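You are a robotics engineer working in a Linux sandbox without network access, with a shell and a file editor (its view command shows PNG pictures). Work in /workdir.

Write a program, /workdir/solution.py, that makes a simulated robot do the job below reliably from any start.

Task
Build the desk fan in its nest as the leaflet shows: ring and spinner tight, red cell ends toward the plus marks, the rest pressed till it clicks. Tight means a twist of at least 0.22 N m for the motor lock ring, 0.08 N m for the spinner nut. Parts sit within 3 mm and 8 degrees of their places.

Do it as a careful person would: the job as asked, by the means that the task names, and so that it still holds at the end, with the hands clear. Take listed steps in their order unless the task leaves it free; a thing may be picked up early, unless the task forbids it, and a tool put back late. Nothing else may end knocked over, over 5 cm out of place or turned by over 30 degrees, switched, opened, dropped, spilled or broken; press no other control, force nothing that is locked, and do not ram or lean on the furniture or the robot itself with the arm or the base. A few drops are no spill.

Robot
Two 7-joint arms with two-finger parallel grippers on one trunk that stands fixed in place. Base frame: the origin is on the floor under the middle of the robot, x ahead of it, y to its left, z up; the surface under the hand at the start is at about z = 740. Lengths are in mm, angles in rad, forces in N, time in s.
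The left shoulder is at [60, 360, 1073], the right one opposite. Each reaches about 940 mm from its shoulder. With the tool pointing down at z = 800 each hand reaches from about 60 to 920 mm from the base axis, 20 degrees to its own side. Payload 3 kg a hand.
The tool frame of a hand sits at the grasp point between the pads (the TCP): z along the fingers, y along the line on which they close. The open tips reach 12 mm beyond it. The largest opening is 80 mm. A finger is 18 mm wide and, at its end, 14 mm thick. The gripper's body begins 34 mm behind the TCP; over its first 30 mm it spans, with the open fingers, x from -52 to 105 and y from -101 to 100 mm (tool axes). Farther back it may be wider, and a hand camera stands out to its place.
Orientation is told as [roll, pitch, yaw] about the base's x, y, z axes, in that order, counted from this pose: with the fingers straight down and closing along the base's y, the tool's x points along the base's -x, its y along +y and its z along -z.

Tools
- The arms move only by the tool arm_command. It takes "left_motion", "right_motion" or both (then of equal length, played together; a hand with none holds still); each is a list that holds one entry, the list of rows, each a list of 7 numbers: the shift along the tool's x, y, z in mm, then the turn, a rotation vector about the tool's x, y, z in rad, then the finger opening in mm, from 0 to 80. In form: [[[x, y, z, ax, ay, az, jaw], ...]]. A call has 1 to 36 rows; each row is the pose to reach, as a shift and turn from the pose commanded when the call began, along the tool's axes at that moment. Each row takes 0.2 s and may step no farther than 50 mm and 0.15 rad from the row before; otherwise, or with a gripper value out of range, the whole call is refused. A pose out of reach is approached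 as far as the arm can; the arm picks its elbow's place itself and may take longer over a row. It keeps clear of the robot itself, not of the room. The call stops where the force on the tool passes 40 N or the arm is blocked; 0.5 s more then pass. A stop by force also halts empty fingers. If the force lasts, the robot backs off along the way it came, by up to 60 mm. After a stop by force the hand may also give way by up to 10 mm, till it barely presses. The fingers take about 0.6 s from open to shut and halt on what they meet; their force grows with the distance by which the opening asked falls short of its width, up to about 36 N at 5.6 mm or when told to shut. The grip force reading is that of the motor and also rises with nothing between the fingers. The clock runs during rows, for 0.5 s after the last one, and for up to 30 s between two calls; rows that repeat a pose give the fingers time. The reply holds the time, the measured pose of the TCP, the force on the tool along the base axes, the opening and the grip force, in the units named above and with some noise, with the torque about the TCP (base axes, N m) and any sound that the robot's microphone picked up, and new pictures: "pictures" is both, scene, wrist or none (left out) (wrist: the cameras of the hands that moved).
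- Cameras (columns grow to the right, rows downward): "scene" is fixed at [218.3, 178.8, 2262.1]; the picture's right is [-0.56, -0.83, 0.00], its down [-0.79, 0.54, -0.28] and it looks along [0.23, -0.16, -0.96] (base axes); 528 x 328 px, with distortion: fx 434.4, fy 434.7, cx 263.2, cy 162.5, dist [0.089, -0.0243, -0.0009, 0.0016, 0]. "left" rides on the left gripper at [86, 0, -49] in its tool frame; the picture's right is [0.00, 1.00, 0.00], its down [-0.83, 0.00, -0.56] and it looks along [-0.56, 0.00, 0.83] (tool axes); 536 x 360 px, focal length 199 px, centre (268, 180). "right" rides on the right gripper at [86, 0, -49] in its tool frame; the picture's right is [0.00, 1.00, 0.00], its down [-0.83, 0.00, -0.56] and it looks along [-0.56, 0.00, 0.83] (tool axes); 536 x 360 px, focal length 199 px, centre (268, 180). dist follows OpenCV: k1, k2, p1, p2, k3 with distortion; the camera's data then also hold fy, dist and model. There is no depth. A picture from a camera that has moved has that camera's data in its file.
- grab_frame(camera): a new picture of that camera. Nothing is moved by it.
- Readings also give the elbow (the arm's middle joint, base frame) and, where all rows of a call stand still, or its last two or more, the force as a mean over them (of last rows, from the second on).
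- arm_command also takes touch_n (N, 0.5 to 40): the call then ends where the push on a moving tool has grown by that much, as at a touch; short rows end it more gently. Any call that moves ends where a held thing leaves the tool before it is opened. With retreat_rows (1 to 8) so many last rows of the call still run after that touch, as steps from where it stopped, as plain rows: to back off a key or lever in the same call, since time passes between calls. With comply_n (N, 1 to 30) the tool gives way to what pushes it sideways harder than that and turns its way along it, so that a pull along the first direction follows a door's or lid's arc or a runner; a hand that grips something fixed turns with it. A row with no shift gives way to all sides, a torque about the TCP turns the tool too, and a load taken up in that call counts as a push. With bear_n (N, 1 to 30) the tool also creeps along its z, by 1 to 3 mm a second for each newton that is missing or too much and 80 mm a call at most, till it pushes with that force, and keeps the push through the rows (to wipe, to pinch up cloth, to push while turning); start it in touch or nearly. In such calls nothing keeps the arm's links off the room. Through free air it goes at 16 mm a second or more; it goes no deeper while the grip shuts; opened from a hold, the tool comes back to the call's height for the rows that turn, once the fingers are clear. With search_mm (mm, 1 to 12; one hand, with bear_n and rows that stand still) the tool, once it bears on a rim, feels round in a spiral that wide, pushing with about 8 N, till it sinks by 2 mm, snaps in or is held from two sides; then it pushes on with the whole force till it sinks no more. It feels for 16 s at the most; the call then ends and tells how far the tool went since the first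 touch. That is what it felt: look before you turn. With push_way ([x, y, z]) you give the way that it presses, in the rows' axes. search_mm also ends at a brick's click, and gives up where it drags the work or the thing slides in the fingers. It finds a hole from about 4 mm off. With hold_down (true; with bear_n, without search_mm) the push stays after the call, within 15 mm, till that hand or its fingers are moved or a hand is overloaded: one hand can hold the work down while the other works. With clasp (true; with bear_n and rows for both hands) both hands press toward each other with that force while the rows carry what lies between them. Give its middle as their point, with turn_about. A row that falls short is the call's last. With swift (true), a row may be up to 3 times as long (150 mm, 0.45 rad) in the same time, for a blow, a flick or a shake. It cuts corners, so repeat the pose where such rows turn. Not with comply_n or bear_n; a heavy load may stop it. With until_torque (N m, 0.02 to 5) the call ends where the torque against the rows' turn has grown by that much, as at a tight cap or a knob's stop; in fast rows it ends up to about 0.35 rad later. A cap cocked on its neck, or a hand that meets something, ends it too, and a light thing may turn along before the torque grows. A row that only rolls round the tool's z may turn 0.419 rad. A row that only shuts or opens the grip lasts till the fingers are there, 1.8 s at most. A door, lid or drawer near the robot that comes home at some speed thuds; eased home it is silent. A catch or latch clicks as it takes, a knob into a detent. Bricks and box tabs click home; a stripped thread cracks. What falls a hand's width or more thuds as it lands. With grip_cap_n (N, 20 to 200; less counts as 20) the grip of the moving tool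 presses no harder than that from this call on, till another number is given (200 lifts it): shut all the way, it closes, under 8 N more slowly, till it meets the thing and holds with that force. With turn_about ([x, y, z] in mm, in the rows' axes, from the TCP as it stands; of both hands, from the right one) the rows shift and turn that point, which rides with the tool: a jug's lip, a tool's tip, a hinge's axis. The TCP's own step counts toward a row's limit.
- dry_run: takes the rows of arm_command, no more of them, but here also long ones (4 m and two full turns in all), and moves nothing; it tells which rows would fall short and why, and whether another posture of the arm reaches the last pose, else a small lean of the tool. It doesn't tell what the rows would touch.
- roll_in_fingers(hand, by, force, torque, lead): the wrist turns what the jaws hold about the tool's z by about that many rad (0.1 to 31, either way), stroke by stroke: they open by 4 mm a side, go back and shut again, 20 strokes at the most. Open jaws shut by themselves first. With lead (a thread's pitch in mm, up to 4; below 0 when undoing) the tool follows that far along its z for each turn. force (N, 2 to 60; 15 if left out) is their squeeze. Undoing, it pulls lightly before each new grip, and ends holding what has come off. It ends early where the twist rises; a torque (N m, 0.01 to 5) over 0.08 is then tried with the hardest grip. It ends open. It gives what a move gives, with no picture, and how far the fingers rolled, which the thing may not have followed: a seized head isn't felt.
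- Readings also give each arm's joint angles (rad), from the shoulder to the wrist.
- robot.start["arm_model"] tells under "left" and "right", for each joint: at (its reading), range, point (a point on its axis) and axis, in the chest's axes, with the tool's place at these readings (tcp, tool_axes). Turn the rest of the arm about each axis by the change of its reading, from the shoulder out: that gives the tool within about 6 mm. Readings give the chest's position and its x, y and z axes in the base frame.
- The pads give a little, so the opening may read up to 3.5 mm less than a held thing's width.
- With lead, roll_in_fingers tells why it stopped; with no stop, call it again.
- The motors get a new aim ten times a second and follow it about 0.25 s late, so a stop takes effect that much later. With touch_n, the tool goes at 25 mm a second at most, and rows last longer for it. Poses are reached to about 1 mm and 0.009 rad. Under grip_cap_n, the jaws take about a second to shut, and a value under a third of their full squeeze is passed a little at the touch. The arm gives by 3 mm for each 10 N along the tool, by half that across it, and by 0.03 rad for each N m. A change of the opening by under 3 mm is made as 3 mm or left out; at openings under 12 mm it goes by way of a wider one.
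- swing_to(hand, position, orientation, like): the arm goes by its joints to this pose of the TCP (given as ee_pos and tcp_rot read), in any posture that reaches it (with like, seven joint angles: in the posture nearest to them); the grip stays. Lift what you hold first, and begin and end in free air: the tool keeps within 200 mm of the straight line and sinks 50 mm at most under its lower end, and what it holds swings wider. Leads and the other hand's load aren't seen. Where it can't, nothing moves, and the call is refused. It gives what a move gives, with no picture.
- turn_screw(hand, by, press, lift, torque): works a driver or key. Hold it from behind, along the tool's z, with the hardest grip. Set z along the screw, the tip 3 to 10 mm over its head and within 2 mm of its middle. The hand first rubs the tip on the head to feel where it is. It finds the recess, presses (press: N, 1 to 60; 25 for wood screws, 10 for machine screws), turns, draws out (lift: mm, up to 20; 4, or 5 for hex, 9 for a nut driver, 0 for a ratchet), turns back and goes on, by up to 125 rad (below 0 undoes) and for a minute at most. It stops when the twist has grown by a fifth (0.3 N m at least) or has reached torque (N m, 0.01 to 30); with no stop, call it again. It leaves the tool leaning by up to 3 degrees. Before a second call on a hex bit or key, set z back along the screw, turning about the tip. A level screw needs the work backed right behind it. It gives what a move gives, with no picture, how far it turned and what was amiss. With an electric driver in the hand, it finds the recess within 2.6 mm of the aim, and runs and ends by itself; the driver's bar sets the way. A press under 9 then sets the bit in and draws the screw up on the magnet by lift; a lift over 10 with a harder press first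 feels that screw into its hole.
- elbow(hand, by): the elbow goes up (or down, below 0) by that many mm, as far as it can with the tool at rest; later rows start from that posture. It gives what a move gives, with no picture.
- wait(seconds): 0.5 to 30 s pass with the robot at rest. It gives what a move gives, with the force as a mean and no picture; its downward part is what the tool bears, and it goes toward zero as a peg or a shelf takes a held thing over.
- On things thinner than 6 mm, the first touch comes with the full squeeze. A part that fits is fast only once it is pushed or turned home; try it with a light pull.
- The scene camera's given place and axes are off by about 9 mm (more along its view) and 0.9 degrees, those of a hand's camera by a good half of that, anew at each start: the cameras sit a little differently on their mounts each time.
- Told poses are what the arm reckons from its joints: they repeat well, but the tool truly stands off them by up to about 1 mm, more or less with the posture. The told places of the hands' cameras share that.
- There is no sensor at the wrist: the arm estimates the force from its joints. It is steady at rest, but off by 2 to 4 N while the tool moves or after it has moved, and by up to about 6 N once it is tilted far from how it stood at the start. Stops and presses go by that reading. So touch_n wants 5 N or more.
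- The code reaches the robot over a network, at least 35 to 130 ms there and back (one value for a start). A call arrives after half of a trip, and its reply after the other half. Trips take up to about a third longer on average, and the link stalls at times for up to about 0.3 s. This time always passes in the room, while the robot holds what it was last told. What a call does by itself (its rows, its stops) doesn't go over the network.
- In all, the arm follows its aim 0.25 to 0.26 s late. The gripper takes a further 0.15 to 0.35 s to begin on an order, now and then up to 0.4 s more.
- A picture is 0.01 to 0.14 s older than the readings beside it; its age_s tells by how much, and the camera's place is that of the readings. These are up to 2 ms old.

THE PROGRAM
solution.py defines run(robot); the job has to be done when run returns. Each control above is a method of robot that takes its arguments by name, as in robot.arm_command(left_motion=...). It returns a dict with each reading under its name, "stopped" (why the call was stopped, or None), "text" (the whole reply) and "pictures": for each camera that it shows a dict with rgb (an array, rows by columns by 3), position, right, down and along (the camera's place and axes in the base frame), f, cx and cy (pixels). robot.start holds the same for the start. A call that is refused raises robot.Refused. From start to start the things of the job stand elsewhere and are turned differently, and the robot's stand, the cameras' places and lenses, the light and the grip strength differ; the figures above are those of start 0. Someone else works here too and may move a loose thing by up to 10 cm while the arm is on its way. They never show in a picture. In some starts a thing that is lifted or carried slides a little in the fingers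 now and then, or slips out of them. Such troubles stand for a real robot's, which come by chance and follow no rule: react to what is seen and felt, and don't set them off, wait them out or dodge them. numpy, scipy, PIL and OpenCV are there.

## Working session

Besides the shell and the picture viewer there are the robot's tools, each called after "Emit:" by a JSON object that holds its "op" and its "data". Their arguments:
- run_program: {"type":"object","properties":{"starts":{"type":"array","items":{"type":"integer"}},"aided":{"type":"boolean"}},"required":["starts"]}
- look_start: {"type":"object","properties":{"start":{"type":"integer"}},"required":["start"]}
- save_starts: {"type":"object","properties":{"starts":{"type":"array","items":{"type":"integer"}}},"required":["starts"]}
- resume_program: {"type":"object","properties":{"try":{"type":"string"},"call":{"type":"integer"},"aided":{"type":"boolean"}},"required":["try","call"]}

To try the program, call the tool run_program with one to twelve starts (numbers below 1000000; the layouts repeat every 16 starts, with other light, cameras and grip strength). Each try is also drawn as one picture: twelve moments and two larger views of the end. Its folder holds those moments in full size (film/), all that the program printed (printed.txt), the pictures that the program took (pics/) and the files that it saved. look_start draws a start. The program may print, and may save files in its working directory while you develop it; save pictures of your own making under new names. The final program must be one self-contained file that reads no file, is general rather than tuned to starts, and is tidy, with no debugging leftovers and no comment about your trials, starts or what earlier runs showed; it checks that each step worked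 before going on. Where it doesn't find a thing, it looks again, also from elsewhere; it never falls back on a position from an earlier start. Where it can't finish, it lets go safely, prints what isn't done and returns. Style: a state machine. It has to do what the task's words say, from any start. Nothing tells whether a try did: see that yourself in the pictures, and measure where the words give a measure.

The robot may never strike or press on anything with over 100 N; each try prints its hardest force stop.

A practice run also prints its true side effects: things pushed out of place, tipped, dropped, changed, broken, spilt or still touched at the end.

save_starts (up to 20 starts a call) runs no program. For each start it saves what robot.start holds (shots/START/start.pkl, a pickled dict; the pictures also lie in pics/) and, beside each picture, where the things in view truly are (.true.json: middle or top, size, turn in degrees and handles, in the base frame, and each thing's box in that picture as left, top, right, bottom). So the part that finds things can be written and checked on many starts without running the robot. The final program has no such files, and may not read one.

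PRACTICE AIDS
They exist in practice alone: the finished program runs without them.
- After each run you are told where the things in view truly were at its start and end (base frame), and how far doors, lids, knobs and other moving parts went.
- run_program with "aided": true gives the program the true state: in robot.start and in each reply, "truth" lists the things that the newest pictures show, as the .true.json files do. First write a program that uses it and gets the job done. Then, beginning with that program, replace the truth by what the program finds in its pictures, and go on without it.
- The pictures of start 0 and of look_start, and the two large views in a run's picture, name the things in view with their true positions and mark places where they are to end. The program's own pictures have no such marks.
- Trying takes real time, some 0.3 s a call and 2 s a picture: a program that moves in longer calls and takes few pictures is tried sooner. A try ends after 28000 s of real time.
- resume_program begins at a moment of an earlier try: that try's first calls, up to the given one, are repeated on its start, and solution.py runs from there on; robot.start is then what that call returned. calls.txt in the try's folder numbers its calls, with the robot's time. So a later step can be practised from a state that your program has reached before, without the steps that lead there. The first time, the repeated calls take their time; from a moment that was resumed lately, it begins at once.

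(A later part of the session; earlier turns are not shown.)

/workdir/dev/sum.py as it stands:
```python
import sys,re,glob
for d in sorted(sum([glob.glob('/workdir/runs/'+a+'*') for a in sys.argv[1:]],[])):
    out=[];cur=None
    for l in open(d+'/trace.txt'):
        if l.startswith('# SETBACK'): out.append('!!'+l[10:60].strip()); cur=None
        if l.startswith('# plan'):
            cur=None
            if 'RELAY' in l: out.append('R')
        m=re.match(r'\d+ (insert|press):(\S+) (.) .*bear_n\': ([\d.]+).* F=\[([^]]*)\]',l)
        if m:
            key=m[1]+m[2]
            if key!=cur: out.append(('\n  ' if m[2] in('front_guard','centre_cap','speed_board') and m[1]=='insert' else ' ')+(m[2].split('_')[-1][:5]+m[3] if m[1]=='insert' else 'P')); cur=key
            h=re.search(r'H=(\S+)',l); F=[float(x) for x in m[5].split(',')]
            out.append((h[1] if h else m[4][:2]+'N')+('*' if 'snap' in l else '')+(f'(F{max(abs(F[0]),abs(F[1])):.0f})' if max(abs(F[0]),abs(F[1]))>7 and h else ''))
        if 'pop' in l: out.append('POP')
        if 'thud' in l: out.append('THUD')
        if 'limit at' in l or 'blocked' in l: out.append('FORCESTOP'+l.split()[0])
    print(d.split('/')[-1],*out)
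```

Emit:
{"op": "run_program", "data": {"starts": [100,101,102,103,104,105,106,107,108,109,110,111]}}

```text
start 100: the program ran to its end; ended at 1034 s after 449 calls; force stops 0; side effects: none; picture: runs/025_start100/film.png
truly, at the start (base frame, mm): fan motor middle [465.0, -244.0, 769.0], turned 104.0 degrees; fan propeller middle [655.0, -251.0, 750.0], turned -90.0 degrees; front guard middle [566.0, 212.0, 763.0], turned -82.0 degrees; speed board middle [778.0, -325.0, 756.0], turned 37.0 degrees; motor lock ring middle [592.0, -461.0, 750.0], turned -83.0 degrees; spinner nut middle [378.0, -336.0, 747.0], turned 53.0 degrees; centre cap middle [439.0, 225.0, 745.0], turned -46.0 degrees; retaining cap middle [350.0, 38.0, 746.0], turned 111.0 degrees; retaining cap middle [389.0, -167.0, 746.0], turned -139.0 degrees; retaining cap middle [357.0, 92.0, 746.0], turned 72.0 degrees; retaining cap middle [685.0, 326.0, 746.0], turned 17.0 degrees; battery cell middle [746.0, -164.0, 749.0], turned -97.0 degrees; battery cell middle [426.0, -464.0, 749.0], turned -115.0 degrees; foot cover middle [505.0, 411.0, 750.0], turned 155.0 degrees; speed knob middle [352.0, 149.0, 748.0], turned 42.0 degrees; desk fan cell holder middle [515.0, -365.0, 745.0], turned -90.0 degrees
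truly, at the end (base frame, mm): fan propeller middle [586.0, -24.0, 788.0], turned -75.0 degrees; front guard middle [585.0, -21.0, 809.0], turned -90.0 degrees; speed board middle [462.0, -19.0, 771.0], turned 90.0 degrees; motor lock ring middle [585.0, -20.0, 766.0], turned -57.0 degrees; centre cap middle [585.0, -21.0, 832.0], turned -62.0 degrees; retaining cap middle [524.0, 41.0, 797.0], turned 125.0 degrees; retaining cap middle [646.0, -82.0, 797.0], turned -124.0 degrees; retaining cap middle [523.0, -82.0, 797.0], turned 72.0 degrees; retaining cap middle [647.0, 41.0, 797.0], turned -14.0 degrees; foot cover middle [461.0, -20.0, 766.0], turned 90.0 degrees; speed knob middle [462.0, -19.0, 784.0], turned 27.0 degrees; desk fan cell holder middle [515.0, -365.0, 745.0], turned -90.0 degrees
The fan is built.
clock 1033.6 calls 449

start 101: the program ran to its end; ended at 1179 s after 510 calls; force stops 0; side effects: none; picture: runs/025_start101/film.png
truly, at the start (base frame, mm): fan motor middle [515.0, 29.0, 769.0], turned -4.0 degrees; fan propeller middle [801.0, -154.0, 750.0], turned 125.0 degrees; front guard middle [836.0, 306.0, 763.0], turned -85.0 degrees; speed board middle [820.0, -291.0, 756.0], turned 60.0 degrees; motor lock ring middle [673.0, -139.0, 750.0], turned -178.0 degrees; spinner nut middle [544.0, -278.0, 747.0], turned 86.0 degrees; centre cap middle [683.0, 542.0, 745.0], turned 8.0 degrees; retaining cap middle [639.0, 229.0, 746.0], turned -26.0 degrees; retaining cap middle [604.0, 390.0, 746.0], turned 151.0 degrees; retaining cap middle [542.0, 370.0, 746.0], turned 46.0 degrees; retaining cap middle [507.0, 235.0, 746.0], turned 8.0 degrees; battery cell middle [545.0, -201.0, 749.0], turned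 -72.0 degrees; battery cell middle [745.0, -396.0, 749.0], turned 112.0 degrees; foot cover middle [687.0, 446.0, 750.0], turned 3.0 degrees; speed knob middle [681.0, 327.0, 748.0], turned -133.0 degrees; desk fan cell holder middle [665.0, -265.0, 745.0], turned -90.0 degrees
truly, at the end (base frame, mm): fan propeller middle [733.0, 81.0, 788.0], turned 153.0 degrees; front guard middle [736.0, 80.0, 809.0], turned -90.0 degrees; retaining cap middle [674.0, 18.0, 797.0], turned 16.0 degrees; retaining cap middle [797.0, 18.0, 797.0], turned -37.0 degrees; foot cover middle [612.0, 80.0, 766.0], turned -90.0 degrees; speed knob middle [612.0, 80.0, 784.0], turned -163.0 degrees
fan propeller: it is not where it was seen
speed board: the part slipped out of the fingers
The fan is built.
clock 1178.8 calls 510

start 102: the program ran to its end; ended at 1048 s after 440 calls; force stops 0; side effects: none; picture: runs/025_start102/film.png
truly, at the start (base frame, mm): fan motor middle [426.0, -73.0, 769.0], turned 150.0 degrees; fan propeller middle [619.0, -106.0, 750.0], turned -137.0 degrees; front guard middle [544.0, 352.0, 763.0], turned -85.0 degrees; speed board middle [367.0, -146.0, 756.0], turned -132.0 degrees; motor lock ring middle [567.0, -316.0, 750.0], turned 135.0 degrees; spinner nut middle [311.0, -141.0, 747.0], turned -85.0 degrees; centre cap middle [321.0, 345.0, 745.0], turned -113.0 degrees; retaining cap middle [342.0, -7.0, 746.0], turned -40.0 degrees; retaining cap middle [396.0, 390.0, 746.0], turned 142.0 degrees; retaining cap middle [659.0, 303.0, 746.0], turned 166.0 degrees; retaining cap middle [339.0, 297.0, 746.0], turned -56.0 degrees; battery cell middle [485.0, -109.0, 749.0], turned -77.0 degrees; battery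 cell middle [378.0, -359.0, 749.0], turned 25.0 degrees; foot cover middle [460.0, 527.0, 750.0], turned -169.0 degrees; speed knob middle [417.0, 290.0, 748.0], turned 58.0 degrees; desk fan body middle [498.0, 130.0, 773.0], turned -90.0 degrees
truly, at the end (base frame, mm): fan propeller middle [534.0, 125.0, 788.0], turned -122.0 degrees; front guard middle [535.0, 128.0, 809.0], turned -90.0 degrees; speed board middle [412.0, 129.0, 771.0], turned -91.0 degrees; motor lock ring middle [535.0, 128.0, 766.0], turned 160.0 degrees; retaining cap middle [473.0, 67.0, 797.0], turned 7.0 degrees; foot cover middle [411.0, 129.0, 766.0], turned 90.0 degrees; speed knob middle [412.0, 129.0, 784.0], turned 57.0 degrees
front guard: it is not where it was seen
The fan is built.
clock 1047.7 calls 440

start 103: the program ran to its end; ended at 1109 s after 476 calls; force stops 0; side effects: none; picture: runs/025_start103/film.png
truly, at the start (base frame, mm): fan motor middle [462.0, 121.0, 769.0], turned 121.0 degrees; fan propeller middle [702.0, -30.0, 750.0], turned -75.0 degrees; front guard middle [785.0, 408.0, 763.0], turned -67.0 degrees; speed board middle [748.0, -153.0, 756.0], turned -75.0 degrees; motor lock ring middle [867.0, -183.0, 750.0], turned -15.0 degrees; spinner nut middle [730.0, -227.0, 747.0], turned -99.0 degrees; centre cap middle [592.0, 432.0, 745.0], turned 73.0 degrees; retaining cap middle [498.0, 375.0, 746.0], turned 96.0 degrees; retaining cap middle [483.0, 205.0, 746.0], turned -133.0 degrees; retaining cap middle [512.0, 519.0, 746.0], turned -153.0 degrees; retaining cap middle [485.0, 475.0, 746.0], turned 79.0 degrees; battery cell middle [829.0, 61.0, 749.0], turned 32.0 degrees; battery cell middle [504.0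, -66.0, 749.0], turned 54.0 degrees; foot cover middle [596.0, 593.0, 750.0], turned -71.0 degrees; speed knob middle [733.0, 560.0, 748.0], turned -134.0 degrees; desk fan cell holder middle [615.0, -165.0, 745.0], turned -90.0 degrees
truly, at the end (base frame, mm): fan propeller middle [687.0, 178.0, 788.0], turned -59.0 degrees; front guard middle [686.0, 180.0, 809.0], turned -90.0 degrees; centre cap middle [686.0, 180.0, 832.0], turned 42.0 degrees; retaining cap middle [747.0, 241.0, 797.0], turned -118.0 degrees; retaining cap middle [624.0, 119.0, 797.0], turned 163.0 degrees; retaining cap middle [624.0, 242.0, 797.0], turned 51.0 degrees; foot cover middle [561.0, 180.0, 766.0], turned -90.0 degrees; speed knob middle [562.0, 180.0, 784.0], turned -162.0 degrees
The fan is built.
clock 1108.5 calls 476

start 104: the program ran to its end; ended at 1074 s after 443 calls; force stops 0; side effects: none; picture: runs/025_start104/film.png
truly, at the start (base frame, mm): fan motor middle [429.0, -135.0, 769.0], turned 79.0 degrees; fan propeller middle [741.0, -111.0, 750.0], turned -29.0 degrees; front guard middle [709.0, 360.0, 763.0], turned -92.0 degrees; speed board middle [559.0, -40.0, 756.0], turned -59.0 degrees; motor lock ring middle [434.0, 69.0, 750.0], turned 60.0 degrees; spinner nut middle [448.0, -208.0, 747.0], turned -68.0 degrees; centre cap middle [421.0, 356.0, 745.0], turned 147.0 degrees; retaining cap middle [487.0, 474.0, 746.0], turned -13.0 degrees; retaining cap middle [554.0, 280.0, 746.0], turned 178.0 degrees; retaining cap middle [518.0, 427.0, 746.0], turned -177.0 degrees; retaining cap middle [406.0, 444.0, 746.0], turned -60.0 degrees; battery cell middle [603.0, -353.0, 749.0], turned -37.0 degrees; battery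 cell middle [754.0, -313.0, 749.0], turned -62.0 degrees; foot cover middle [651.0, 497.0, 750.0], turned -2.0 degrees; speed knob middle [481.0, 264.0, 748.0], turned 29.0 degrees; desk fan cell holder middle [565.0, -215.0, 745.0], turned -90.0 degrees
truly, at the end (base frame, mm): front guard middle [636.0, 131.0, 809.0], turned -90.0 degrees; speed board middle [512.0, 130.0, 771.0], turned -90.0 degrees; retaining cap middle [574.0, 192.0, 797.0], turned -42.0 degrees; foot cover middle [512.0, 131.0, 766.0], turned -90.0 degrees; speed knob middle [512.0, 130.0, 784.0], turned 87.0 degrees
front guard: it is not where it was seen
The fan is built.
clock 1074.3 calls 443

start 105: the program ran to its end; ended at 1161 s after 512 calls; force stops 1, the hardest at 40 N; side effects: none; picture: runs/025_start105/film.png
truly, at the start (base frame, mm): fan motor middle [425.0, 284.0, 769.0], turned 172.0 degrees; fan propeller middle [609.0, -114.0, 750.0], turned -72.0 degrees; front guard middle [614.0, 356.0, 763.0], turned 180.0 degrees; speed board middle [629.0, -283.0, 756.0], turned 70.0 degrees; motor lock ring middle [452.0, -113.0, 750.0], turned 51.0 degrees; spinner nut middle [301.0, -192.0, 747.0], turned 172.0 degrees; centre cap middle [330.0, 214.0, 745.0], turned 79.0 degrees; retaining cap middle [363.0, 432.0, 746.0], turned -15.0 degrees; retaining cap middle [412.0, -20.0, 746.0], turned -159.0 degrees; retaining cap middle [422.0, 413.0, 746.0], turned -41.0 degrees; retaining cap middle [473.0, 302.0, 746.0], turned 162.0 degrees; battery cell middle [655.0, 13.0, 749.0], turned -101.0 degrees; battery cell middle [383.0, -312.0, 749.0], turned 172.0 degrees; foot cover middle [499.0, 494.0, 750.0], turned 169.0 degrees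; speed knob middle [344.0, 328.0, 748.0], turned 35.0 degrees; desk fan body middle [498.0, 130.0, 773.0], turned -90.0 degrees
truly, at the end (base frame, mm): fan propeller middle [537.0, 129.0, 788.0], turned -56.0 degrees; front guard middle [536.0, 131.0, 809.0], turned -180.0 degrees; speed board middle [412.0, 131.0, 771.0], turned 90.0 degrees; motor lock ring middle [536.0, 130.0, 766.0], turned 48.0 degrees; spinner nut middle [536.0, 130.0, 806.0], turned -147.0 degrees; centre cap middle [536.0, 131.0, 832.0], turned -31.0 degrees; retaining cap middle [474.0, 69.0, 797.0], turned -166.0 degrees; retaining cap middle [597.0, 69.0, 797.0], turned -148.0 degrees; retaining cap middle [474.0, 192.0, 797.0], turned -71.0 degrees; foot cover middle [412.0, 130.0, 766.0], turned 90.0 degrees; speed knob middle [412.0, 131.0, 784.0], turned 21.0 degrees
centre cap: it has stuck, and is taken out again
centre cap: the part slipped out of the fingers
The fan is built.
clock 1161.3 calls 512

start 106: the program ran to its end; ended at 1077 s after 438 calls; force stops 0; side effects: none; picture: runs/025_start106/film.png
truly, at the start (base frame, mm): fan motor middle [418.0, -44.0, 769.0], turned -61.0 degrees; fan propeller middle [767.0, -171.0, 750.0], turned 170.0 degrees; front guard middle [692.0, 234.0, 763.0], turned 96.0 degrees; speed board middle [472.0, -133.0, 756.0], turned -3.0 degrees; motor lock ring middle [415.0, 69.0, 750.0], turned 27.0 degrees; spinner nut middle [566.0, -229.0, 747.0], turned 154.0 degrees; centre cap middle [398.0, 185.0, 745.0], turned -4.0 degrees; retaining cap middle [451.0, 390.0, 746.0], turned -26.0 degrees; retaining cap middle [382.0, 7.0, 746.0], turned -119.0 degrees; retaining cap middle [495.0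, -193.0, 746.0], turned -51.0 degrees; retaining cap middle [544.0, 253.0, 746.0], turned 17.0 degrees; battery cell middle [786.0, -350.0, 749.0], turned -60.0 degrees; battery cell middle [420.0, -310.0, 749.0], turned 46.0 degrees; foot cover middle [648.0, 386.0, 750.0], turned 9.0 degrees; speed knob middle [651.0, 495.0, 748.0], turned 52.0 degrees; desk fan body middle [598.0, 30.0, 773.0], turned -90.0 degrees
truly, at the end (base frame, mm): fan propeller middle [632.0, 29.0, 788.0], turned -175.0 degrees; front guard middle [635.0, 29.0, 809.0], turned 90.0 degrees; retaining cap middle [697.0, -32.0, 797.0], turned -35.0 degrees; foot cover middle [511.0, 29.0, 766.0], turned -90.0 degrees; speed knob middle [512.0, 29.0, 784.0], turned 7.0 degrees; desk fan cell holder middle [565.0, -315.0, 745.0], turned -90.0 degrees
The fan is built.
clock 1077.2 calls 438

start 107: the program ran to its end; ended at 1082 s after 462 calls; force stops 0; side effects: none; picture: runs/025_start107/film.png
truly, at the start (base frame, mm): fan motor middle [693.0, -275.0, 769.0], turned -31.0 degrees; fan propeller middle [862.0, -260.0, 750.0], turned 117.0 degrees; front guard middle [663.0, 295.0, 763.0], turned -84.0 degrees; speed board middle [705.0, -140.0, 756.0], turned -93.0 degrees; motor lock ring middle [541.0, -203.0, 750.0], turned 149.0 degrees; spinner nut middle [463.0, -85.0, 747.0], turned 142.0 degrees; centre cap middle [683.0, 488.0, 745.0], turned -108.0 degrees; retaining cap middle [445.0, -31.0, 746.0], turned 16.0 degrees; retaining cap middle [517.0, 193.0, 746.0], turned -125.0 degrees; retaining cap middle [467.0, 225.0, 746.0], turned 17.0 degrees; retaining cap middle [817.0, 80.0, 746.0], turned -135.0 degrees; battery cell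 middle [619.0, -206.0, 749.0], turned 105.0 degrees; battery cell middle [509.0, -301.0, 749.0], turned 56.0 degrees; foot cover middle [531.0, 366.0, 750.0], turned -90.0 degrees; speed knob middle [450.0, 86.0, 748.0], turned -135.0 degrees; desk fan cell holder middle [615.0, -315.0, 745.0], turned -90.0 degrees
truly, at the end (base frame, mm): fan propeller middle [682.0, 29.0, 788.0], turned 179.0 degrees; front guard middle [685.0, 29.0, 809.0], turned -90.0 degrees; speed board middle [562.0, 30.0, 771.0], turned -90.0 degrees; motor lock ring middle [685.0, 29.0, 766.0], turned 141.0 degrees; spinner nut middle [685.0, 30.0, 806.0], turned 145.0 degrees; centre cap middle [685.0, 29.0, 832.0], turned -153.0 degrees; retaining cap middle [747.0, -32.0, 797.0], turned 1.0 degrees; retaining cap middle [624.0, 91.0, 797.0], turned -125.0 degrees; retaining cap middle [623.0, -32.0, 797.0], turned 4.0 degrees; retaining cap middle [747.0, 91.0, 797.0], turned -105.0 degrees; foot cover middle [561.0, 30.0, 766.0], turned -90.0 degrees; speed knob middle [562.0, 30.0, 784.0], turned -136.0 degrees; desk fan cell holder middle [615.0, -315.0, 745.0], turned -90.0 degrees
The fan is built.
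clock 1081.9 calls 462

start 108: the program ran to its end; ended at 587 s after 245 calls; force stops 0; side effects: df motor on the floor; picture: runs/025_start108/film.png
truly, at the start (base frame, mm): fan motor middle [373.0, 239.0, 769.0], turned 147.0 degrees; fan propeller middle [643.0, -38.0, 750.0], turned -77.0 degrees; front guard middle [646.0, 389.0, 763.0], turned 7.0 degrees; speed board middle [375.0, -157.0, 756.0], turned 81.0 degrees; motor lock ring middle [474.0, -290.0, 750.0], turned 48.0 degrees; spinner nut middle [411.0, 25.0, 747.0], turned 1.0 degrees; centre cap middle [467.0, 424.0, 745.0], turned -80.0 degrees; retaining cap middle [468.0, 615.0, 746.0], turned -166.0 degrees; retaining cap middle [361.0, 123.0, 746.0], turned 68.0 degrees; retaining cap middle [360.0, 8.0, 746.0], turned 40.0 degrees; retaining cap middle [453.0, 562.0, 746.0], turned -43.0 degrees; battery cell middle [475.0, -4.0, 749.0], turned -49.0 degrees; battery cell middle [449.0, -82.0, 749.0], turned 150.0 degrees; foot cover middle [632.0, 552.0, 750.0], turned 160.0 degrees; speed knob middle [458.0, 349.0, 748.0], turned 134.0 degrees; desk fan cell holder middle [515.0, -165.0, 745.0], turned -90.0 degrees
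truly, at the end (base frame, mm): fan propeller middle [643.0, -38.0, 750.0], turned -77.0 degrees; front guard middle [646.0, 389.0, 763.0], turned 7.0 degrees; speed board middle [375.0, -157.0, 756.0], turned 81.0 degrees; motor lock ring middle [474.0, -290.0, 750.0], turned 48.0 degrees; spinner nut middle [411.0, 25.0, 747.0], turned 1.0 degrees; centre cap middle [467.0, 424.0, 745.0], turned -80.0 degrees; retaining cap middle [468.0, 615.0, 746.0], turned -166.0 degrees; retaining cap middle [361.0, 123.0, 746.0], turned 68.0 degrees; retaining cap middle [360.0, 8.0, 746.0], turned 40.0 degrees; retaining cap middle [453.0, 562.0, 746.0], turned -43.0 degrees; battery cell middle [475.0, -4.0, 749.0], turned -49.0 degrees; battery cell middle [449.0, -82.0, 749.0], turned 150.0 degrees; foot cover middle [632.0, 552.0, 750.0], turned 160.0 degrees; speed knob middle [458.0, 349.0, 748.0], turned 134.0 degrees
fan motor: the part slipped out of the fingers
fan motor: the part slipped out of the fingers
fan motor: it is not where it was seen
fan motor: no hand can take it
fan motor: it is nowhere to be seen
fan motor: it is nowhere to be seen
fan motor: no hand can take it
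Not done: fan motor, motor lock ring, fan propeller, spinner nut, front guard, retaining cap, retaining cap, retaining cap, retaining cap, centre cap, battery cell, battery cell, speed board, foot cover, speed knob
clock 586.6 calls 245

start 109: the program ran to its end; ended at 1140 s after 463 calls; force stops 0; side effects: none; picture: runs/025_start109/film.png
truly, at the start (base frame, mm): fan motor middle [527.0, 28.0, 769.0], turned 44.0 degrees; fan propeller middle [755.0, -139.0, 750.0], turned -79.0 degrees; front guard middle [807.0, 325.0, 763.0], turned -3.0 degrees; speed board middle [864.0, -186.0, 756.0], turned -102.0 degrees; motor lock ring middle [768.0, -360.0, 750.0], turned -18.0 degrees; spinner nut middle [587.0, -174.0, 747.0], turned -104.0 degrees; centre cap middle [562.0, 358.0, 745.0], turned -10.0 degrees; retaining cap middle [655.0, -108.0, 746.0], turned 60.0 degrees; retaining cap middle [677.0, 288.0, 746.0], turned 110.0 degrees; retaining cap middle [620.0, -76.0, 746.0], turned 178.0 degrees; retaining cap middle [583.0, 228.0, 746.0], turned 175.0 degrees; battery cell middle [556.0, -345.0, 749.0], turned -97.0 degrees; battery cell middle [816.0, -272.0, 749.0], turned 93.0 degrees; foot cover middle [792.0, 501.0, 750.0], turned -150.0 degrees; speed knob middle [521.0, 156.0, 748.0], turned -105.0 degrees; desk fan cell holder middle [665.0, -265.0, 745.0], turned -90.0 degrees
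truly, at the end (base frame, mm): fan propeller middle [736.0, 78.0, 788.0], turned -64.0 degrees; front guard middle [736.0, 80.0, 809.0], turned 0.0 degrees; speed board middle [612.0, 80.0, 771.0], turned -90.0 degrees; motor lock ring middle [736.0, 80.0, 766.0], turned -25.0 degrees; spinner nut middle [735.0, 80.0, 806.0], turned -70.0 degrees; centre cap middle [736.0, 80.0, 832.0], turned -26.0 degrees; retaining cap middle [797.0, 19.0, 797.0], turned 46.0 degrees; retaining cap middle [797.0, 142.0, 797.0], turned 96.0 degrees; retaining cap middle [674.0, 19.0, 797.0], turned -167.0 degrees; retaining cap middle [674.0, 142.0, 797.0], turned 173.0 degrees; foot cover middle [612.0, 80.0, 766.0], turned -90.0 degrees; speed knob middle [612.0, 80.0, 784.0], turned -105.0 degrees
front guard: the part slipped out of the fingers
The fan is built.
clock 1140.4 calls 463

start 110: the program ran to its end; ended at 1059 s after 441 calls; force stops 0; side effects: none; picture: runs/025_start110/film.png
truly, at the start (base frame, mm): fan motor middle [724.0, -381.0, 769.0], turned 32.0 degrees; fan propeller middle [847.0, -213.0, 750.0], turned 84.0 degrees; front guard middle [731.0, 274.0, 763.0], turned -179.0 degrees; speed board middle [521.0, -292.0, 756.0], turned -118.0 degrees; motor lock ring middle [453.0, -64.0, 750.0], turned 118.0 degrees; spinner nut middle [595.0, -123.0, 747.0], turned 159.0 degrees; centre cap middle [553.0, 203.0, 745.0], turned 62.0 degrees; retaining cap middle [836.0, 5.0, 746.0], turned -174.0 degrees; retaining cap middle [547.0, 263.0, 746.0], turned 37.0 degrees; retaining cap middle [490.0, 3.0, 746.0], turned -17.0 degrees; retaining cap middle [459.0, 111.0, 746.0], turned 40.0 degrees; battery cell middle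 [511.0, -149.0, 749.0], turned -44.0 degrees; battery cell middle [801.0, -341.0, 749.0], turned -62.0 degrees; foot cover middle [596.0, 452.0, 750.0], turned -40.0 degrees; speed knob middle [492.0, 234.0, 748.0], turned -118.0 degrees; desk fan body middle [648.0, 30.0, 773.0], turned -90.0 degrees
truly, at the end (base frame, mm): fan propeller middle [683.0, 32.0, 788.0], turned 129.0 degrees; front guard middle [686.0, 29.0, 809.0], turned 180.0 degrees; motor lock ring middle [686.0, 30.0, 766.0], turned 93.0 degrees; spinner nut middle [685.0, 30.0, 806.0], turned 175.0 degrees; centre cap middle [686.0, 29.0, 832.0], turned 47.0 degrees; retaining cap middle [747.0, 91.0, 797.0], turned -160.0 degrees; retaining cap middle [624.0, -32.0, 797.0], turned 7.0 degrees; retaining cap middle [747.0, -32.0, 797.0], turned -32.0 degrees; retaining cap middle [624.0, 91.0, 797.0], turned 37.0 degrees; foot cover middle [562.0, 30.0, 766.0], turned -90.0 degrees; speed knob middle [562.0, 29.0, 784.0], turned -134.0 degrees
The fan is built.
clock 1058.5 calls 441

start 111: the program ran to its end; ended at 1345 s after 580 calls; force stops 0; side effects: none; picture: runs/025_start111/film.png
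truly, at the start (base frame, mm): fan motor middle [487.0, 119.0, 769.0], turned -81.0 degrees; fan propeller middle [576.0, -185.0, 750.0], turned 70.0 degrees; front guard middle [695.0, 255.0, 763.0], turned -87.0 degrees; speed board middle [846.0, -180.0, 756.0], turned 118.0 degrees; motor lock ring middle [781.0, -292.0, 750.0], turned 0.0 degrees; spinner nut middle [480.0, -396.0, 747.0], turned 20.0 degrees; centre cap middle [560.0, 309.0, 745.0], turned -58.0 degrees; retaining cap middle [831.0, 194.0, 746.0], turned -146.0 degrees; retaining cap middle [483.0, -39.0, 746.0], turned -172.0 degrees; retaining cap middle [499.0, 255.0, 746.0], turned -167.0 degrees; retaining cap middle [461.0, 235.0, 746.0], turned -61.0 degrees; battery cell middle [490.0, -308.0, 749.0], turned 157.0 degrees; battery cell middle [545.0, -403.0, 749.0], turned -123.0 degrees; foot cover middle [707.0, 454.0, 750.0], turned -24.0 degrees; speed knob middle [574.0, 181.0, 748.0], turned 80.0 degrees; desk fan cell holder middle [615.0, -315.0, 745.0], turned -90.0 degrees
truly, at the end (base frame, mm): fan propeller middle [685.0, 32.0, 788.0], turned 85.0 degrees; front guard middle [685.0, 29.0, 809.0], turned -90.0 degrees; speed board middle [562.0, 30.0, 771.0], turned 90.0 degrees; motor lock ring middle [685.0, 29.0, 766.0], turned 15.0 degrees; spinner nut middle [685.0, 29.0, 806.0], turned 55.0 degrees; centre cap middle [685.0, 29.0, 832.0], turned -53.0 degrees; retaining cap middle [747.0, 91.0, 797.0], turned 94.0 degrees; retaining cap middle [746.0, -32.0, 797.0], turned 171.0 degrees; retaining cap middle [623.0, -32.0, 797.0], turned -77.0 degrees; foot cover middle [561.0, 29.0, 766.0], turned -90.0 degrees; desk fan cell holder middle [615.0, -315.0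, 745.0], turned -90.0 degrees
fan motor: the part slipped out of the fingers
front guard: it meets something above its place
front guard: it meets something above its place
battery cell: the part slipped out of the fingers
The fan is built.
clock 1345.2 calls 580
```

```bash
cd /workdir; ls; ls runs | tail -15; wc -l src/*; python3 dev/sum.py 025 2>&1 | head -150
```

```text
dev
pics
runs
shots
solution.py
src
src_old1
src_old2
start0
tmp
023_start4
023_start5
024_start8
025_start100
025_start101
025_start102
025_start103
025_start104
025_start105
025_start106
025_start107
025_start108
025_start109
025_start110
025_start111
   90 src/p1_head.py
  160 src/p1k_kit.py
   38 src/p1s_steps.py
  197 src/p2_arm.py
   21 src/p3_map.py
  286 src/p4_plan.py
  186 src/p6_view.py
  184 src/p7_find.py
   53 src/p8_table.py
  419 src/p9_job.py
 1634 total
025_start100  motorr 11.3 0.0  P 8N  ringr 4.8  P 8N  proper 0.1 0.1  P 8N  nutl 5.8  P 8N 
  guardl 0.0 -0.1  P 8N  capl 0.2 -0.9*  capl -0.1 -1.0*  capl 0.0 -1.2*  capl 0.1 -0.8* 
  capl -0.1 -1.1* R  cellr 5.7  P 8N 22N*  cellr 5.7  P 8N 22N* 
  boardr -0.2 -0.2  P 8N  coverl 1.0  P 8N 30N*  knobr 0.3 0.0  P 8N 25N*
025_start101  motorl -0.3 -0.4  P 8N R  ringl 4.0  P 8N !!approach it is not where it was seen  proper 5.4 0.9  P 8N R  nutl 5.5  P 8N 
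  guardl -0.2 -0.3  P 8N  capl -0.4* -0.7  capl -1.4* -1.9  capl 0.2* 0.2  capl 0.7 -0.3* 
  capl 1.6 0.5*  celll 4.4  P 8N*  cellr 13.7 13.5 13.9 13.9 5.6(F7)  P 8N* THUD !!carry the part slipped out of the fingers 
  boardr -0.5 -0.5  P 8N  coverl 0.3  P 8N 30N*  knobl 2.2 1.0*
025_start102  motorl 0.0 -0.1  P 8N  ringr 3.8  P 8N  propel -0.2 -0.2  P 8N  nutl 6.2  P 8N !!approach it is not where it was seen 
  guardl -0.1 -0.1  P 8N  capl -1.1* -1.8  capl -0.7 -2.7*  capr 0.5 -0.7*  capl -0.2* -0.3 
  capr 0.8 -0.3*  celll 5.3  P 8N*  celll 5.4  P 8N* 
  boardl -0.5 -0.5  P 8N  coverl 1.0  P 8N 30N*  knobr 0.7 -0.3*
025_start103  motorl -0.1 -0.2  P 8N R  ringl 4.0  P 8N  propel 10.8 -0.2  P 8N R  nutl 5.5  P 8N 
  guardl -0.0 -0.0  P 8N  capl 0.5 -0.6*  capl 0.3 -1.2*  capl 0.4 -0.7*  capl 0.4 -0.6* 
  capl 0.2 -1.0*  celll 6.2  P 8N 22N* R  celll 6.1  P 8N 22N* 
  boardr -0.2 -0.2  P 8N  coverl 0.6  P 8N 30N*  knobl 0.6 0.4  P 8N 25N*
025_start104  motorl 7.1 -0.0  P 8N  ringr 5.6  P 8N  proper -0.4 -0.4  P 8N  nutr 4.8  P 8N !!approach it is not where it was seen 
  guardl -0.2 -0.3  P 8N  capl -0.3 -1.2*  capl 1.1 -0.3*  capl 0.8 -0.5*  capl -0.8 -1.6* 
  capl 0.9 -0.2*  cellr 5.7  P 8N 22N*  cellr 5.5  P 8N 22N* 
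  boardl -0.3 -0.3  P 8N  coverl 0.5  P 8N 30N*  knobl 0.6 0.2  P 8N 25N*
025_start105  motorr 12.8 12.6 12.4 10.5 10.4  P 8N  ringr 4.6  P 8N  propel -0.1 -0.1(F7)  P 8N  nutl 6.0  P 8N 
  guardl 0.0 -0.1  P 8N  capl 1.1 0.4*  capl 0.2 -0.9*  capl -1.0* -1.0  capl -1.4* -1.4 
  capr 2.3 2.2  P 8N 8N 8N !!take_out it has stuck, and is taken out again !!carry the part slipped out of the fingers !!recover the part slipped out of the fingers 
  capr 1.2 0.0*  celll 5.3  P 8N 22N*  celll 4.9  P 8N* 
  boardr -0.5 -0.5  P 8N  coverl 1.2  P 8N 30N* FORCESTOP485  knobr 0.9 -0.2*
025_start106  motorr 1.7 -0.1  P 8N  ringl 4.3  P 8N  proper -0.1 -0.1  P 8N  nutr 5.3  P 8N 
  guardl 0.0 -0.1  P 8N  capl -0.1 -1.6*  capl -0.6 -1.7*  capl 0.3 -0.2*  capl -0.1 -0.9* 
  capl 0.6 -0.4* R  cellr 5.9  P 8N 22N*  cellr 6.4  P 8N 22N* 
  boardl -0.2 -0.2  P 8N  coverl 0.7  P 8N 30N*  knobl 0.5 -0.6*
025_start107  motorr -0.2 -0.3  P 8N  ringr 3.7  P 8N  proper 10.4 -0.1  P 8N  nutr 4.3  P 8N 
  guardl -0.0 -0.0  P 8N  capl 1.2 -0.3*  capr -1.1* -2.3  capl -0.8* -0.8(F8)  capl -1.0* -1.0 
  capl 0.8 -0.4*  cellr 13.7 13.2 13.2 12.5 5.5  P 8N* R  cellr 5.8  P 8N* 
  boardr 0.2 0.1  P 8N  coverl 0.9  P 8N 30N*  knobl -0.2 -0.4  P 8N 25N*
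025_start108 !!carry the part slipped out of the fingers !!carry the part slipped out of the fingers THUD !!approach it is not where it was seen !!choose no hand can take it !!choose it is nowhere to be seen !!choose it is nowhere to be seen !!choose no hand can take it
025_start109  motorl -0.6 -0.6  P 8N R  ringl 4.0  P 8N  proper 0.1 0.1  P 8N  nutl 5.2  P 8N !!carry the part slipped out of the fingers 
  guardl 0.2 0.2  P 8N  capl -1.1* -1.4  capl -0.8 -1.4*  capl 0.0 -0.9*  capl -0.1 -1.2* 
  capl 0.1 -0.8*  cellr 5.2  P 8N 22N*  cellr 3.1  P 8N* 
  boardr 5.0 -0.4  P 8N  coverl 0.7  P 8N 30N*  knobl 7.8 0.1*
025_start110  motorr 9.4 -0.4  P 8N  ringr 4.1  P 8N  proper -0.2 -0.2  P 8N  nutr 4.8  P 8N 
  guardl 0.1 0.0  P 8N R  capl -0.2 -1.2*  capr 0.4 -0.5*  capl 0.3 -0.6*  capl 0.0 -1.0* 
  capr -0.5 -1.5*  cellr 6.5  P 8N 22N*  cellr 6.1  P 8N 22N* 
  boardr -0.1 -0.1  P 8N  coverl 0.9  P 8N 30N*  knobl 0.3 -0.7*
025_start111 !!carry the part slipped out of the fingers  motorl -0.4 -0.4  P 8N  ringr 4.2  P 8N  proper -0.0 -0.0  P 8N  nutr 5.8  P 8N !!insert it meets something above its place 
  guardl 17.8 !!insert it meets something above its place 
  guardl 0.1 0.0  P 8N  capl 0.1 -1.1*  capr 0.2 -0.9*  capl 0.5 0.4  P 8N 13N*  capl 1.7 1.6  P 8N 13N* 
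  capl 0.5 -0.6* !!carry the part slipped out of the fingers  cellr 5.3  P 8N*  cellr 5.4  P 8N 22N* 
  boardr -0.1 -0.4  P 8N  coverl 1.1  P 8N 30N*  knobr 0.4 0.1  P 8N 25N*
```

```bash
cd /workdir; cat src/p1_head.py src/p1k_kit.py src/p1s_steps.py
```

```text
"""Builds the desk fan in its nest, step by step as the leaflet shows.

Lengths are in mm, angles in rad.  Heights named `tall`, `tip`, `seat` and the like count from
the table top; poses are in the robot's base frame.
"""
from contextlib import suppress
from dataclasses import dataclass, replace
from enum import Enum, auto
from functools import cached_property
from itertools import permutations, product

import cv2
import numpy as np
from scipy import ndimage
from scipy.optimize import least_squares
from scipy.spatial.transform import Rotation

PI = np.pi
UP = np.array([0.0, 0.0, 1.0])
TABLE = 740.0


class Setback(Exception):
    """A step did not go as meant; the job looks afresh and tries again."""


def spin(angle):
    """Rotation about the vertical."""
    c, s = np.cos(angle), np.sin(angle)
    return np.array([[c, -s, 0.0], [s, c, 0.0], [0.0, 0.0, 1.0]])


def heading(angle):
    return np.array([np.cos(angle), np.sin(angle), 0.0])


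def wrap(angle, period=2 * PI):
    return (angle + period / 2) % period - period / 2


def at_height(point, z):
    return np.array([point[0], point[1], z], float)


def apart(a, b):
    """Distance on the table."""
    return float(np.hypot(a[0] - b[0], a[1] - b[1]))


def lattice(xs, ys, zs):
    return np.array(list(product(np.atleast_1d(xs), np.atleast_1d(ys), np.atleast_1d(zs))), float)


def lathe(*profile, x=0.0, y=0.0):
    """Circles round an upright axis, each given by its radius and height."""
    turns = np.arange(32) * PI / 16
    return np.array([(x + r * np.cos(turn), y + r * np.sin(turn), z) for r, z in profile for turn in turns])


@dataclass(frozen=True)
class Pose:
    """Place and axes of a thing; a part's origin is the middle of its underside."""
    pos: np.ndarray
    rot: np.ndarray

    @property
    def yaw(self):
        return float(np.arctan2(self.rot[1, 0], self.rot[0, 0]))

    def point(self, local):
        return np.asarray(local, float) @ self.rot.T + self.pos

    def local(self, point):
        return (np.asarray(point, float) - self.pos) @ self.rot

    def then(self, other):
        return Pose(self.point(other.pos), self.rot @ other.rot)

    def inverse(self):
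        return Pose(-self.pos @ self.rot, self.rot.T)

    def raised(self, by):
        return Pose(self.pos + by * UP, self.rot)

    def turned(self, rotation, about):
        """The pose after a turn, given as a rotation vector, about a point."""
        rot = Rotation.from_rotvec(rotation).as_matrix()
        return Pose(about + rot @ (self.pos - about), rot @ self.rot)


# ---------------------------------------------------------------------------------------------
# The kit
# ---------------------------------------------------------------------------------------------

class Colour(Enum):
    """Ranges of log(red / green), of log(blue / green), and of brightness over the table's."""
    GREEN = (-1.8, -0.27), (-0.6, -0.115), (0, 2.2)
    TEAL = (-1.8, -0.3), (-0.115, -0.005), (0, 9)
    SKY = (-0.8, -0.25), (-0.005, 0.2), (0.5, 9)
    BLUE = (-2.5, -0.15), (0.2, 2), (0, 9)
    MINT = (-0.3, -0.1), (-0.115, 0.12), (1.45, 9)
    PINK = (0.14, 0.68), (-0.08, 0.22), (0, 9)
    RED = (0.68, 3), (-0.2, 0.7), (0, 9)
    ORANGE = (0.3, 1.5), (-3, -0.2), (0, 9)
    GOLD = (-0.22, 0.3), (-3, -0.2), (0, 9)
    BLACK = (-1.8, 0.17), (-0.6, 0.25), (0, 0.5)
    DARK = (-0.27, 0.14), (-0.2, 0.25), (0, 1.65)
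    PALE = (-0.25, 0.14), (-0.2, 0.2), (1.45, 9)


GREEN, TEAL, SKY, BLUE, MINT, PINK, RED, ORANGE, GOLD, BLACK, DARK, PALE = Colour


@dataclass(frozen=True, eq=False)
class Patch:
    """A convex piece of a part that stands out in pictures."""
    corners: np.ndarray
    colours: tuple = ()     # none for a hole, which is darker than what is round it
    facing: tuple = None    # the side from which a flat piece is seen
    filled: bool = True     # whether it has these colours throughout
    edged: bool = True      # whether they end at its outline


def face(radius, z, *colours):
    return Patch(lathe((radius, z)), colours, UP, edged=False)


def hole(radius, z, facing=UP, x=0.0, y=0.0):
    return Patch(lathe((radius, z), x=x, y=y), facing=facing, filled=False)


@dataclass(frozen=True)
class Grip:
    """A way to take a part."""
    width: float            # between the pads
    tip: float              # height of the fingertips over the part's underside
    flats: float = None     # tool yaw, from the part's own, that closes on its sides; None is any
    along: tuple = (0.0,)   # how far from its middle the TCP may be, across the closing line
    fits: bool = True       # whether the part can be fitted from this grip, or only moved
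    cost: float = 0.0
    skew: float = 0.0       # the pads come askew by this angle and turn the part as they shut


@dataclass(frozen=True, eq=False)
class Kind:
    """A kind of part as it rests on the table."""
    name: str
    half: tuple             # half length and half width of its footprint
    tall: float
    symmetry: float         # it is the same after this turn; 0 if it is round
    grips: tuple
    looks: tuple            # its patches; it is sought by the first
    fallen: int = 0         # quarter turns that it lies from upright

    @property
    def radius(self):
        return float(np.hypot(*self.half)) if self.half[0] != self.half[1] else self.half[0] + 22 * (self is GUARD)


def round_grips(width, tip):
    """The usual grip on a round part, and those for one that stands close to something."""
    return (Grip(width, tip), Grip(width, tip, along=(-4.0, 4.0), cost=1.0),
            Grip(width, tip + 4.5, along=(0.0, -4.0, 4.0), fits=False, cost=1.5))


def threaded_grips(width, tip, higher):
    return Grip(width, tip), Grip(width, higher, along=(0.0, -4.0, 4.0), fits=False, cost=1.0)


def lying(profile):
    """A turned shape with its axis along x, resting on its side."""
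    return lathe(*profile)[:, [2, 1, 0]] + max(r for r, _ in profile) * UP


FOOT = -124.0               # the middle of the fan's foot, in x from its hub
CORNERS = tuple(product((61.5, -61.5), repeat=2))
MOTOR_CAN = np.clip(lathe((17, 0), (17, 25)), (-14, -17, 0), (14, 17, 25))
MOTOR_BUSH = Patch(lathe((5, 25), (5, 29)), (GOLD,), filled=False)

MOTOR = Kind("fan motor", (14, 17), 58, PI,
             (Grip(28, 17, PI / 2), Grip(34, 17, 0.0, fits=False), Grip(6, 40, fits=False, cost=1.0)),
             (Patch(MOTOR_CAN[32:], (PALE, GOLD, DARK), UP), MOTOR_BUSH))
RING = Kind("motor lock ring", (26.5, 26.5), 20, 0, threaded_grips(52.5, 6, 12),
            (Patch(lathe((26.3, 0), (26.3, 20)), (DARK, BLACK)), hole(8.3, 20), hole(22.5, 0, -UP)))
PROPELLER = Kind("fan propeller", (61, 61), 21, 0, (Grip(32, 15.5),),
                 (Patch(lathe((59, 11)), (SKY, MINT), edged=False),
                  face(16, 21, SKY, MINT), hole(3.2, 21)))
NUT = Kind("spinner nut", (13, 13), 14, 0, threaded_grips(26, 4, 8),
           (Patch(lathe((12.8, 0), (12.8, 12), (11.5, 14)), (ORANGE, GOLD)), hole(3.3, 0, -UP)))
GUARD = Kind("front guard", (74, 74), 46, PI / 2, (Grip(42, 32),),
             (Patch(lathe((74, 0), (74, 8), (70, 16), (65, 20), (47, 29), (21, 40)), (PINK,), filled=False),
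              *(Patch(lathe((9, 0), (9, 4), x=x, y=y), (PINK,), filled=False) for x, y in CORNERS),
              *(hole(3.7, 4, x=x, y=y) for x, y in CORNERS)))
CAP = Kind("retaining cap", (8, 8), 13, 0, round_grips(16, 3),
           (Patch(lathe((8, 0), (8, 12), (7.2, 13)), (DARK, BLACK)), face(5, 13, DARK, PALE), hole(3.5, 0, -UP)))
CENTRE_CAP = Kind("centre cap", (15, 15), 9.5, 0, round_grips(30, 2.5)[:2],
                  (Patch(lathe((15, 0), (15, 7), (13.5, 9.5)), (PALE, DARK), filled=False),
                   face(9, 9.5, PALE), hole(10.5, 9.5), hole(4.5, 0, -UP)))
CELL = Kind("battery cell", (32.5, 9), 18, 2 * PI,
            (Grip(18, 6, 0.0), Grip(18, 6, 0.0, (0.0, -12.0, 12.0, -22.0, 22.0), False),
             Grip(65, 5, PI / 2, fits=False, cost=1.0),
             *(Grip(18, 6, 0.0, (0.0, -12.0, 12.0), False, 3.0, skew) for skew in (-0.45, 0.45))),
            (Patch(lying(((9, -32.5), (9, 31.5))), (BLUE, SKY, PINK, RED)),
             Patch(lying(((9, 22), (9, 31.5))), (PINK, RED), filled=False)))
BOARD = Kind("speed board", (21, 16), 32, PI, (Grip(6, 15), Grip(6, 21, fits=False, cost=1.0)),
             (Patch(lattice((-6.5, 6.5), (-6.5, 6.5), (2, 12)), (BLUE, SKY), filled=False),
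              *(Patch(lathe((4.3, 2), x=x), (GOLD,), UP, filled=False) for x in (-16, 16))))
COVER = Kind("foot cover", (100, 24), 20, PI,
             (Grip(48, 13, 0.0, (68.0,)), Grip(48, 10, 0.0, (0.0, -30.0, 30.0, -62.0, 62.0), False)),
             (Patch(lattice((-99.8, 99.8), (-23.8, 23.8), (0, 20)), (PINK,)), hole(4, 20)))
KNOB = Kind("speed knob", (12, 12), 15, 0, round_grips(24, 4),
            (Patch(lathe((11.8, 0), (11.8, 13.5), (10.8, 15)), (TEAL, MINT)), hole(3.2, 0, -UP)))
HOLDER = Kind("cell holder", (36, 26), 10, PI, (), (Patch(lattice((-36, 36), (-26, 26), (0, 6)), (DARK, BLACK)),))


def toppled(kind, quarters, roll=0.0, looks=None):
    """A part as it rests after quarter turns that first bring its top toward x."""
    looks = looks or [patch for patch in kind.looks if patch.edged]
    rot = Rotation.from_rotvec([0, quarters * PI / 2, 0]).as_matrix() @ spin(roll)
    body = looks[0].corners @ rot.T
    low, high = body.min(axis=0), body.max(axis=0)
    pose = Pose(-at_height((low + high) / 2, low[2]), rot)
    looks = tuple(replace(patch, corners=pose.point(patch.corners),
                          facing=None if patch.facing is None else rot @ patch.facing) for patch in looks)
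    half, tall = np.round((high - low)[:2] / 2, 1), high[2] - low[2]
    grip = Grip(2 * half[1], max(2.0, tall / 2 - 7), 0.0 if quarters == 1 else None, fits=False)
    return Kind(kind.name, tuple(half), tall, 2 * PI if quarters == 1 else 0, (grip,), looks, quarters)


MOTOR_SIDE = (Patch(MOTOR_CAN, (PALE, DARK), edged=False),     # its ends and its underside mirror the table
              Patch(MOTOR_CAN, (PALE, DARK), filled=False), MOTOR_BUSH,
              Patch(lathe((3, 29), (3, 58)), (PALE, DARK), filled=False))
KINDS = (MOTOR, RING, PROPELLER, NUT, GUARD, CAP, CENTRE_CAP, CELL, BOARD, COVER, KNOB, HOLDER,
         *(toppled(MOTOR, 1, roll, MOTOR_SIDE) for roll in (0, PI / 2)),
         *(toppled(kind, quarters) for kind in (RING, NUT, CAP, CENTRE_CAP, KNOB) for quarters in (1, 2)))


@dataclass(eq=False)
class Part:
    kind: Kind
    pose: Pose
    evidence: float = 1.0

    def covers(self, point, margin):
        offset = abs(self.pose.local(point)[:2])
        if self.kind.half[0] == self.kind.half[1]:
            return np.linalg.norm(offset) < self.kind.half[0] + margin
        return all(offset < np.add(self.kind.half, margin))


# ---------------------------------------------------------------------------------------------
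# The leaflet's steps
# ---------------------------------------------------------------------------------------------

@dataclass(frozen=True, eq=False)
class Step:
    """One part and its place in the body's frame: origin under the hub, foot toward -x."""
    kind: Kind
    place: tuple
    rim: float              # height of the part's underside when it rests on the rim of its place
    seat: float             # ... and when it is home
    turn: float = 0.0
    push: float = 12.0      # the force with which it is put in
    press: float = 20.0     # ... and the most with which it is pressed home
    click: bool = False     # whether it is held by a catch
    thread: tuple = None    # pitch, tightening torque in N m, squeeze in N
    lean: float = 0.0       # the hand turns it so far about its own length, to keep off the guard
    shy: float = 0.0        # it comes down on a slant, from so far before its place, to pass the neck
    swings: bool = False    # it is held near one end, so it may swing in the fingers
    straddle: float = 0.0   # the opening of the fingers that press it, to either side of a shaft
    beside: float = 0.0     # ... or how far from its middle they press, along the foot


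STEPS = (
    Step(MOTOR, (0, 0), 23, 9, PI / 2),
    Step(RING, (0, 0), 23, 16, push=6, press=8, thread=(2, 0.3, 30), straddle=22),
    Step(PROPELLER, (0, 0), 67, 38, straddle=13),
    Step(NUT, (0, 0), 67, 59, push=5, press=8, thread=(1, 0.12, 20)),
    Step(GUARD, (0, 0), 59, 46),
    *(Step(CAP, corner, 59, 50, push=11.5, press=13, click=True) for corner in CORNERS),    # more would tip the body
    Step(CENTRE_CAP, (0, 0), 92, 87, push=14, click=True),
    *(Step(CELL, (FOOT, y), 24, 10, -PI / 2, push=6, press=22, click=True, lean=0.14) for y in (-59, 59)),
    Step(BOARD, (FOOT, 0), 22, 15, PI / 2),
    Step(COVER, (FOOT - 0.4, 0), 29, 16, PI / 2, push=8, press=30, click=True, shy=3, swings=True, beside=22),
    Step(KNOB, (FOOT, 0), 47, 37, push=14, press=25, click=True),
)
```

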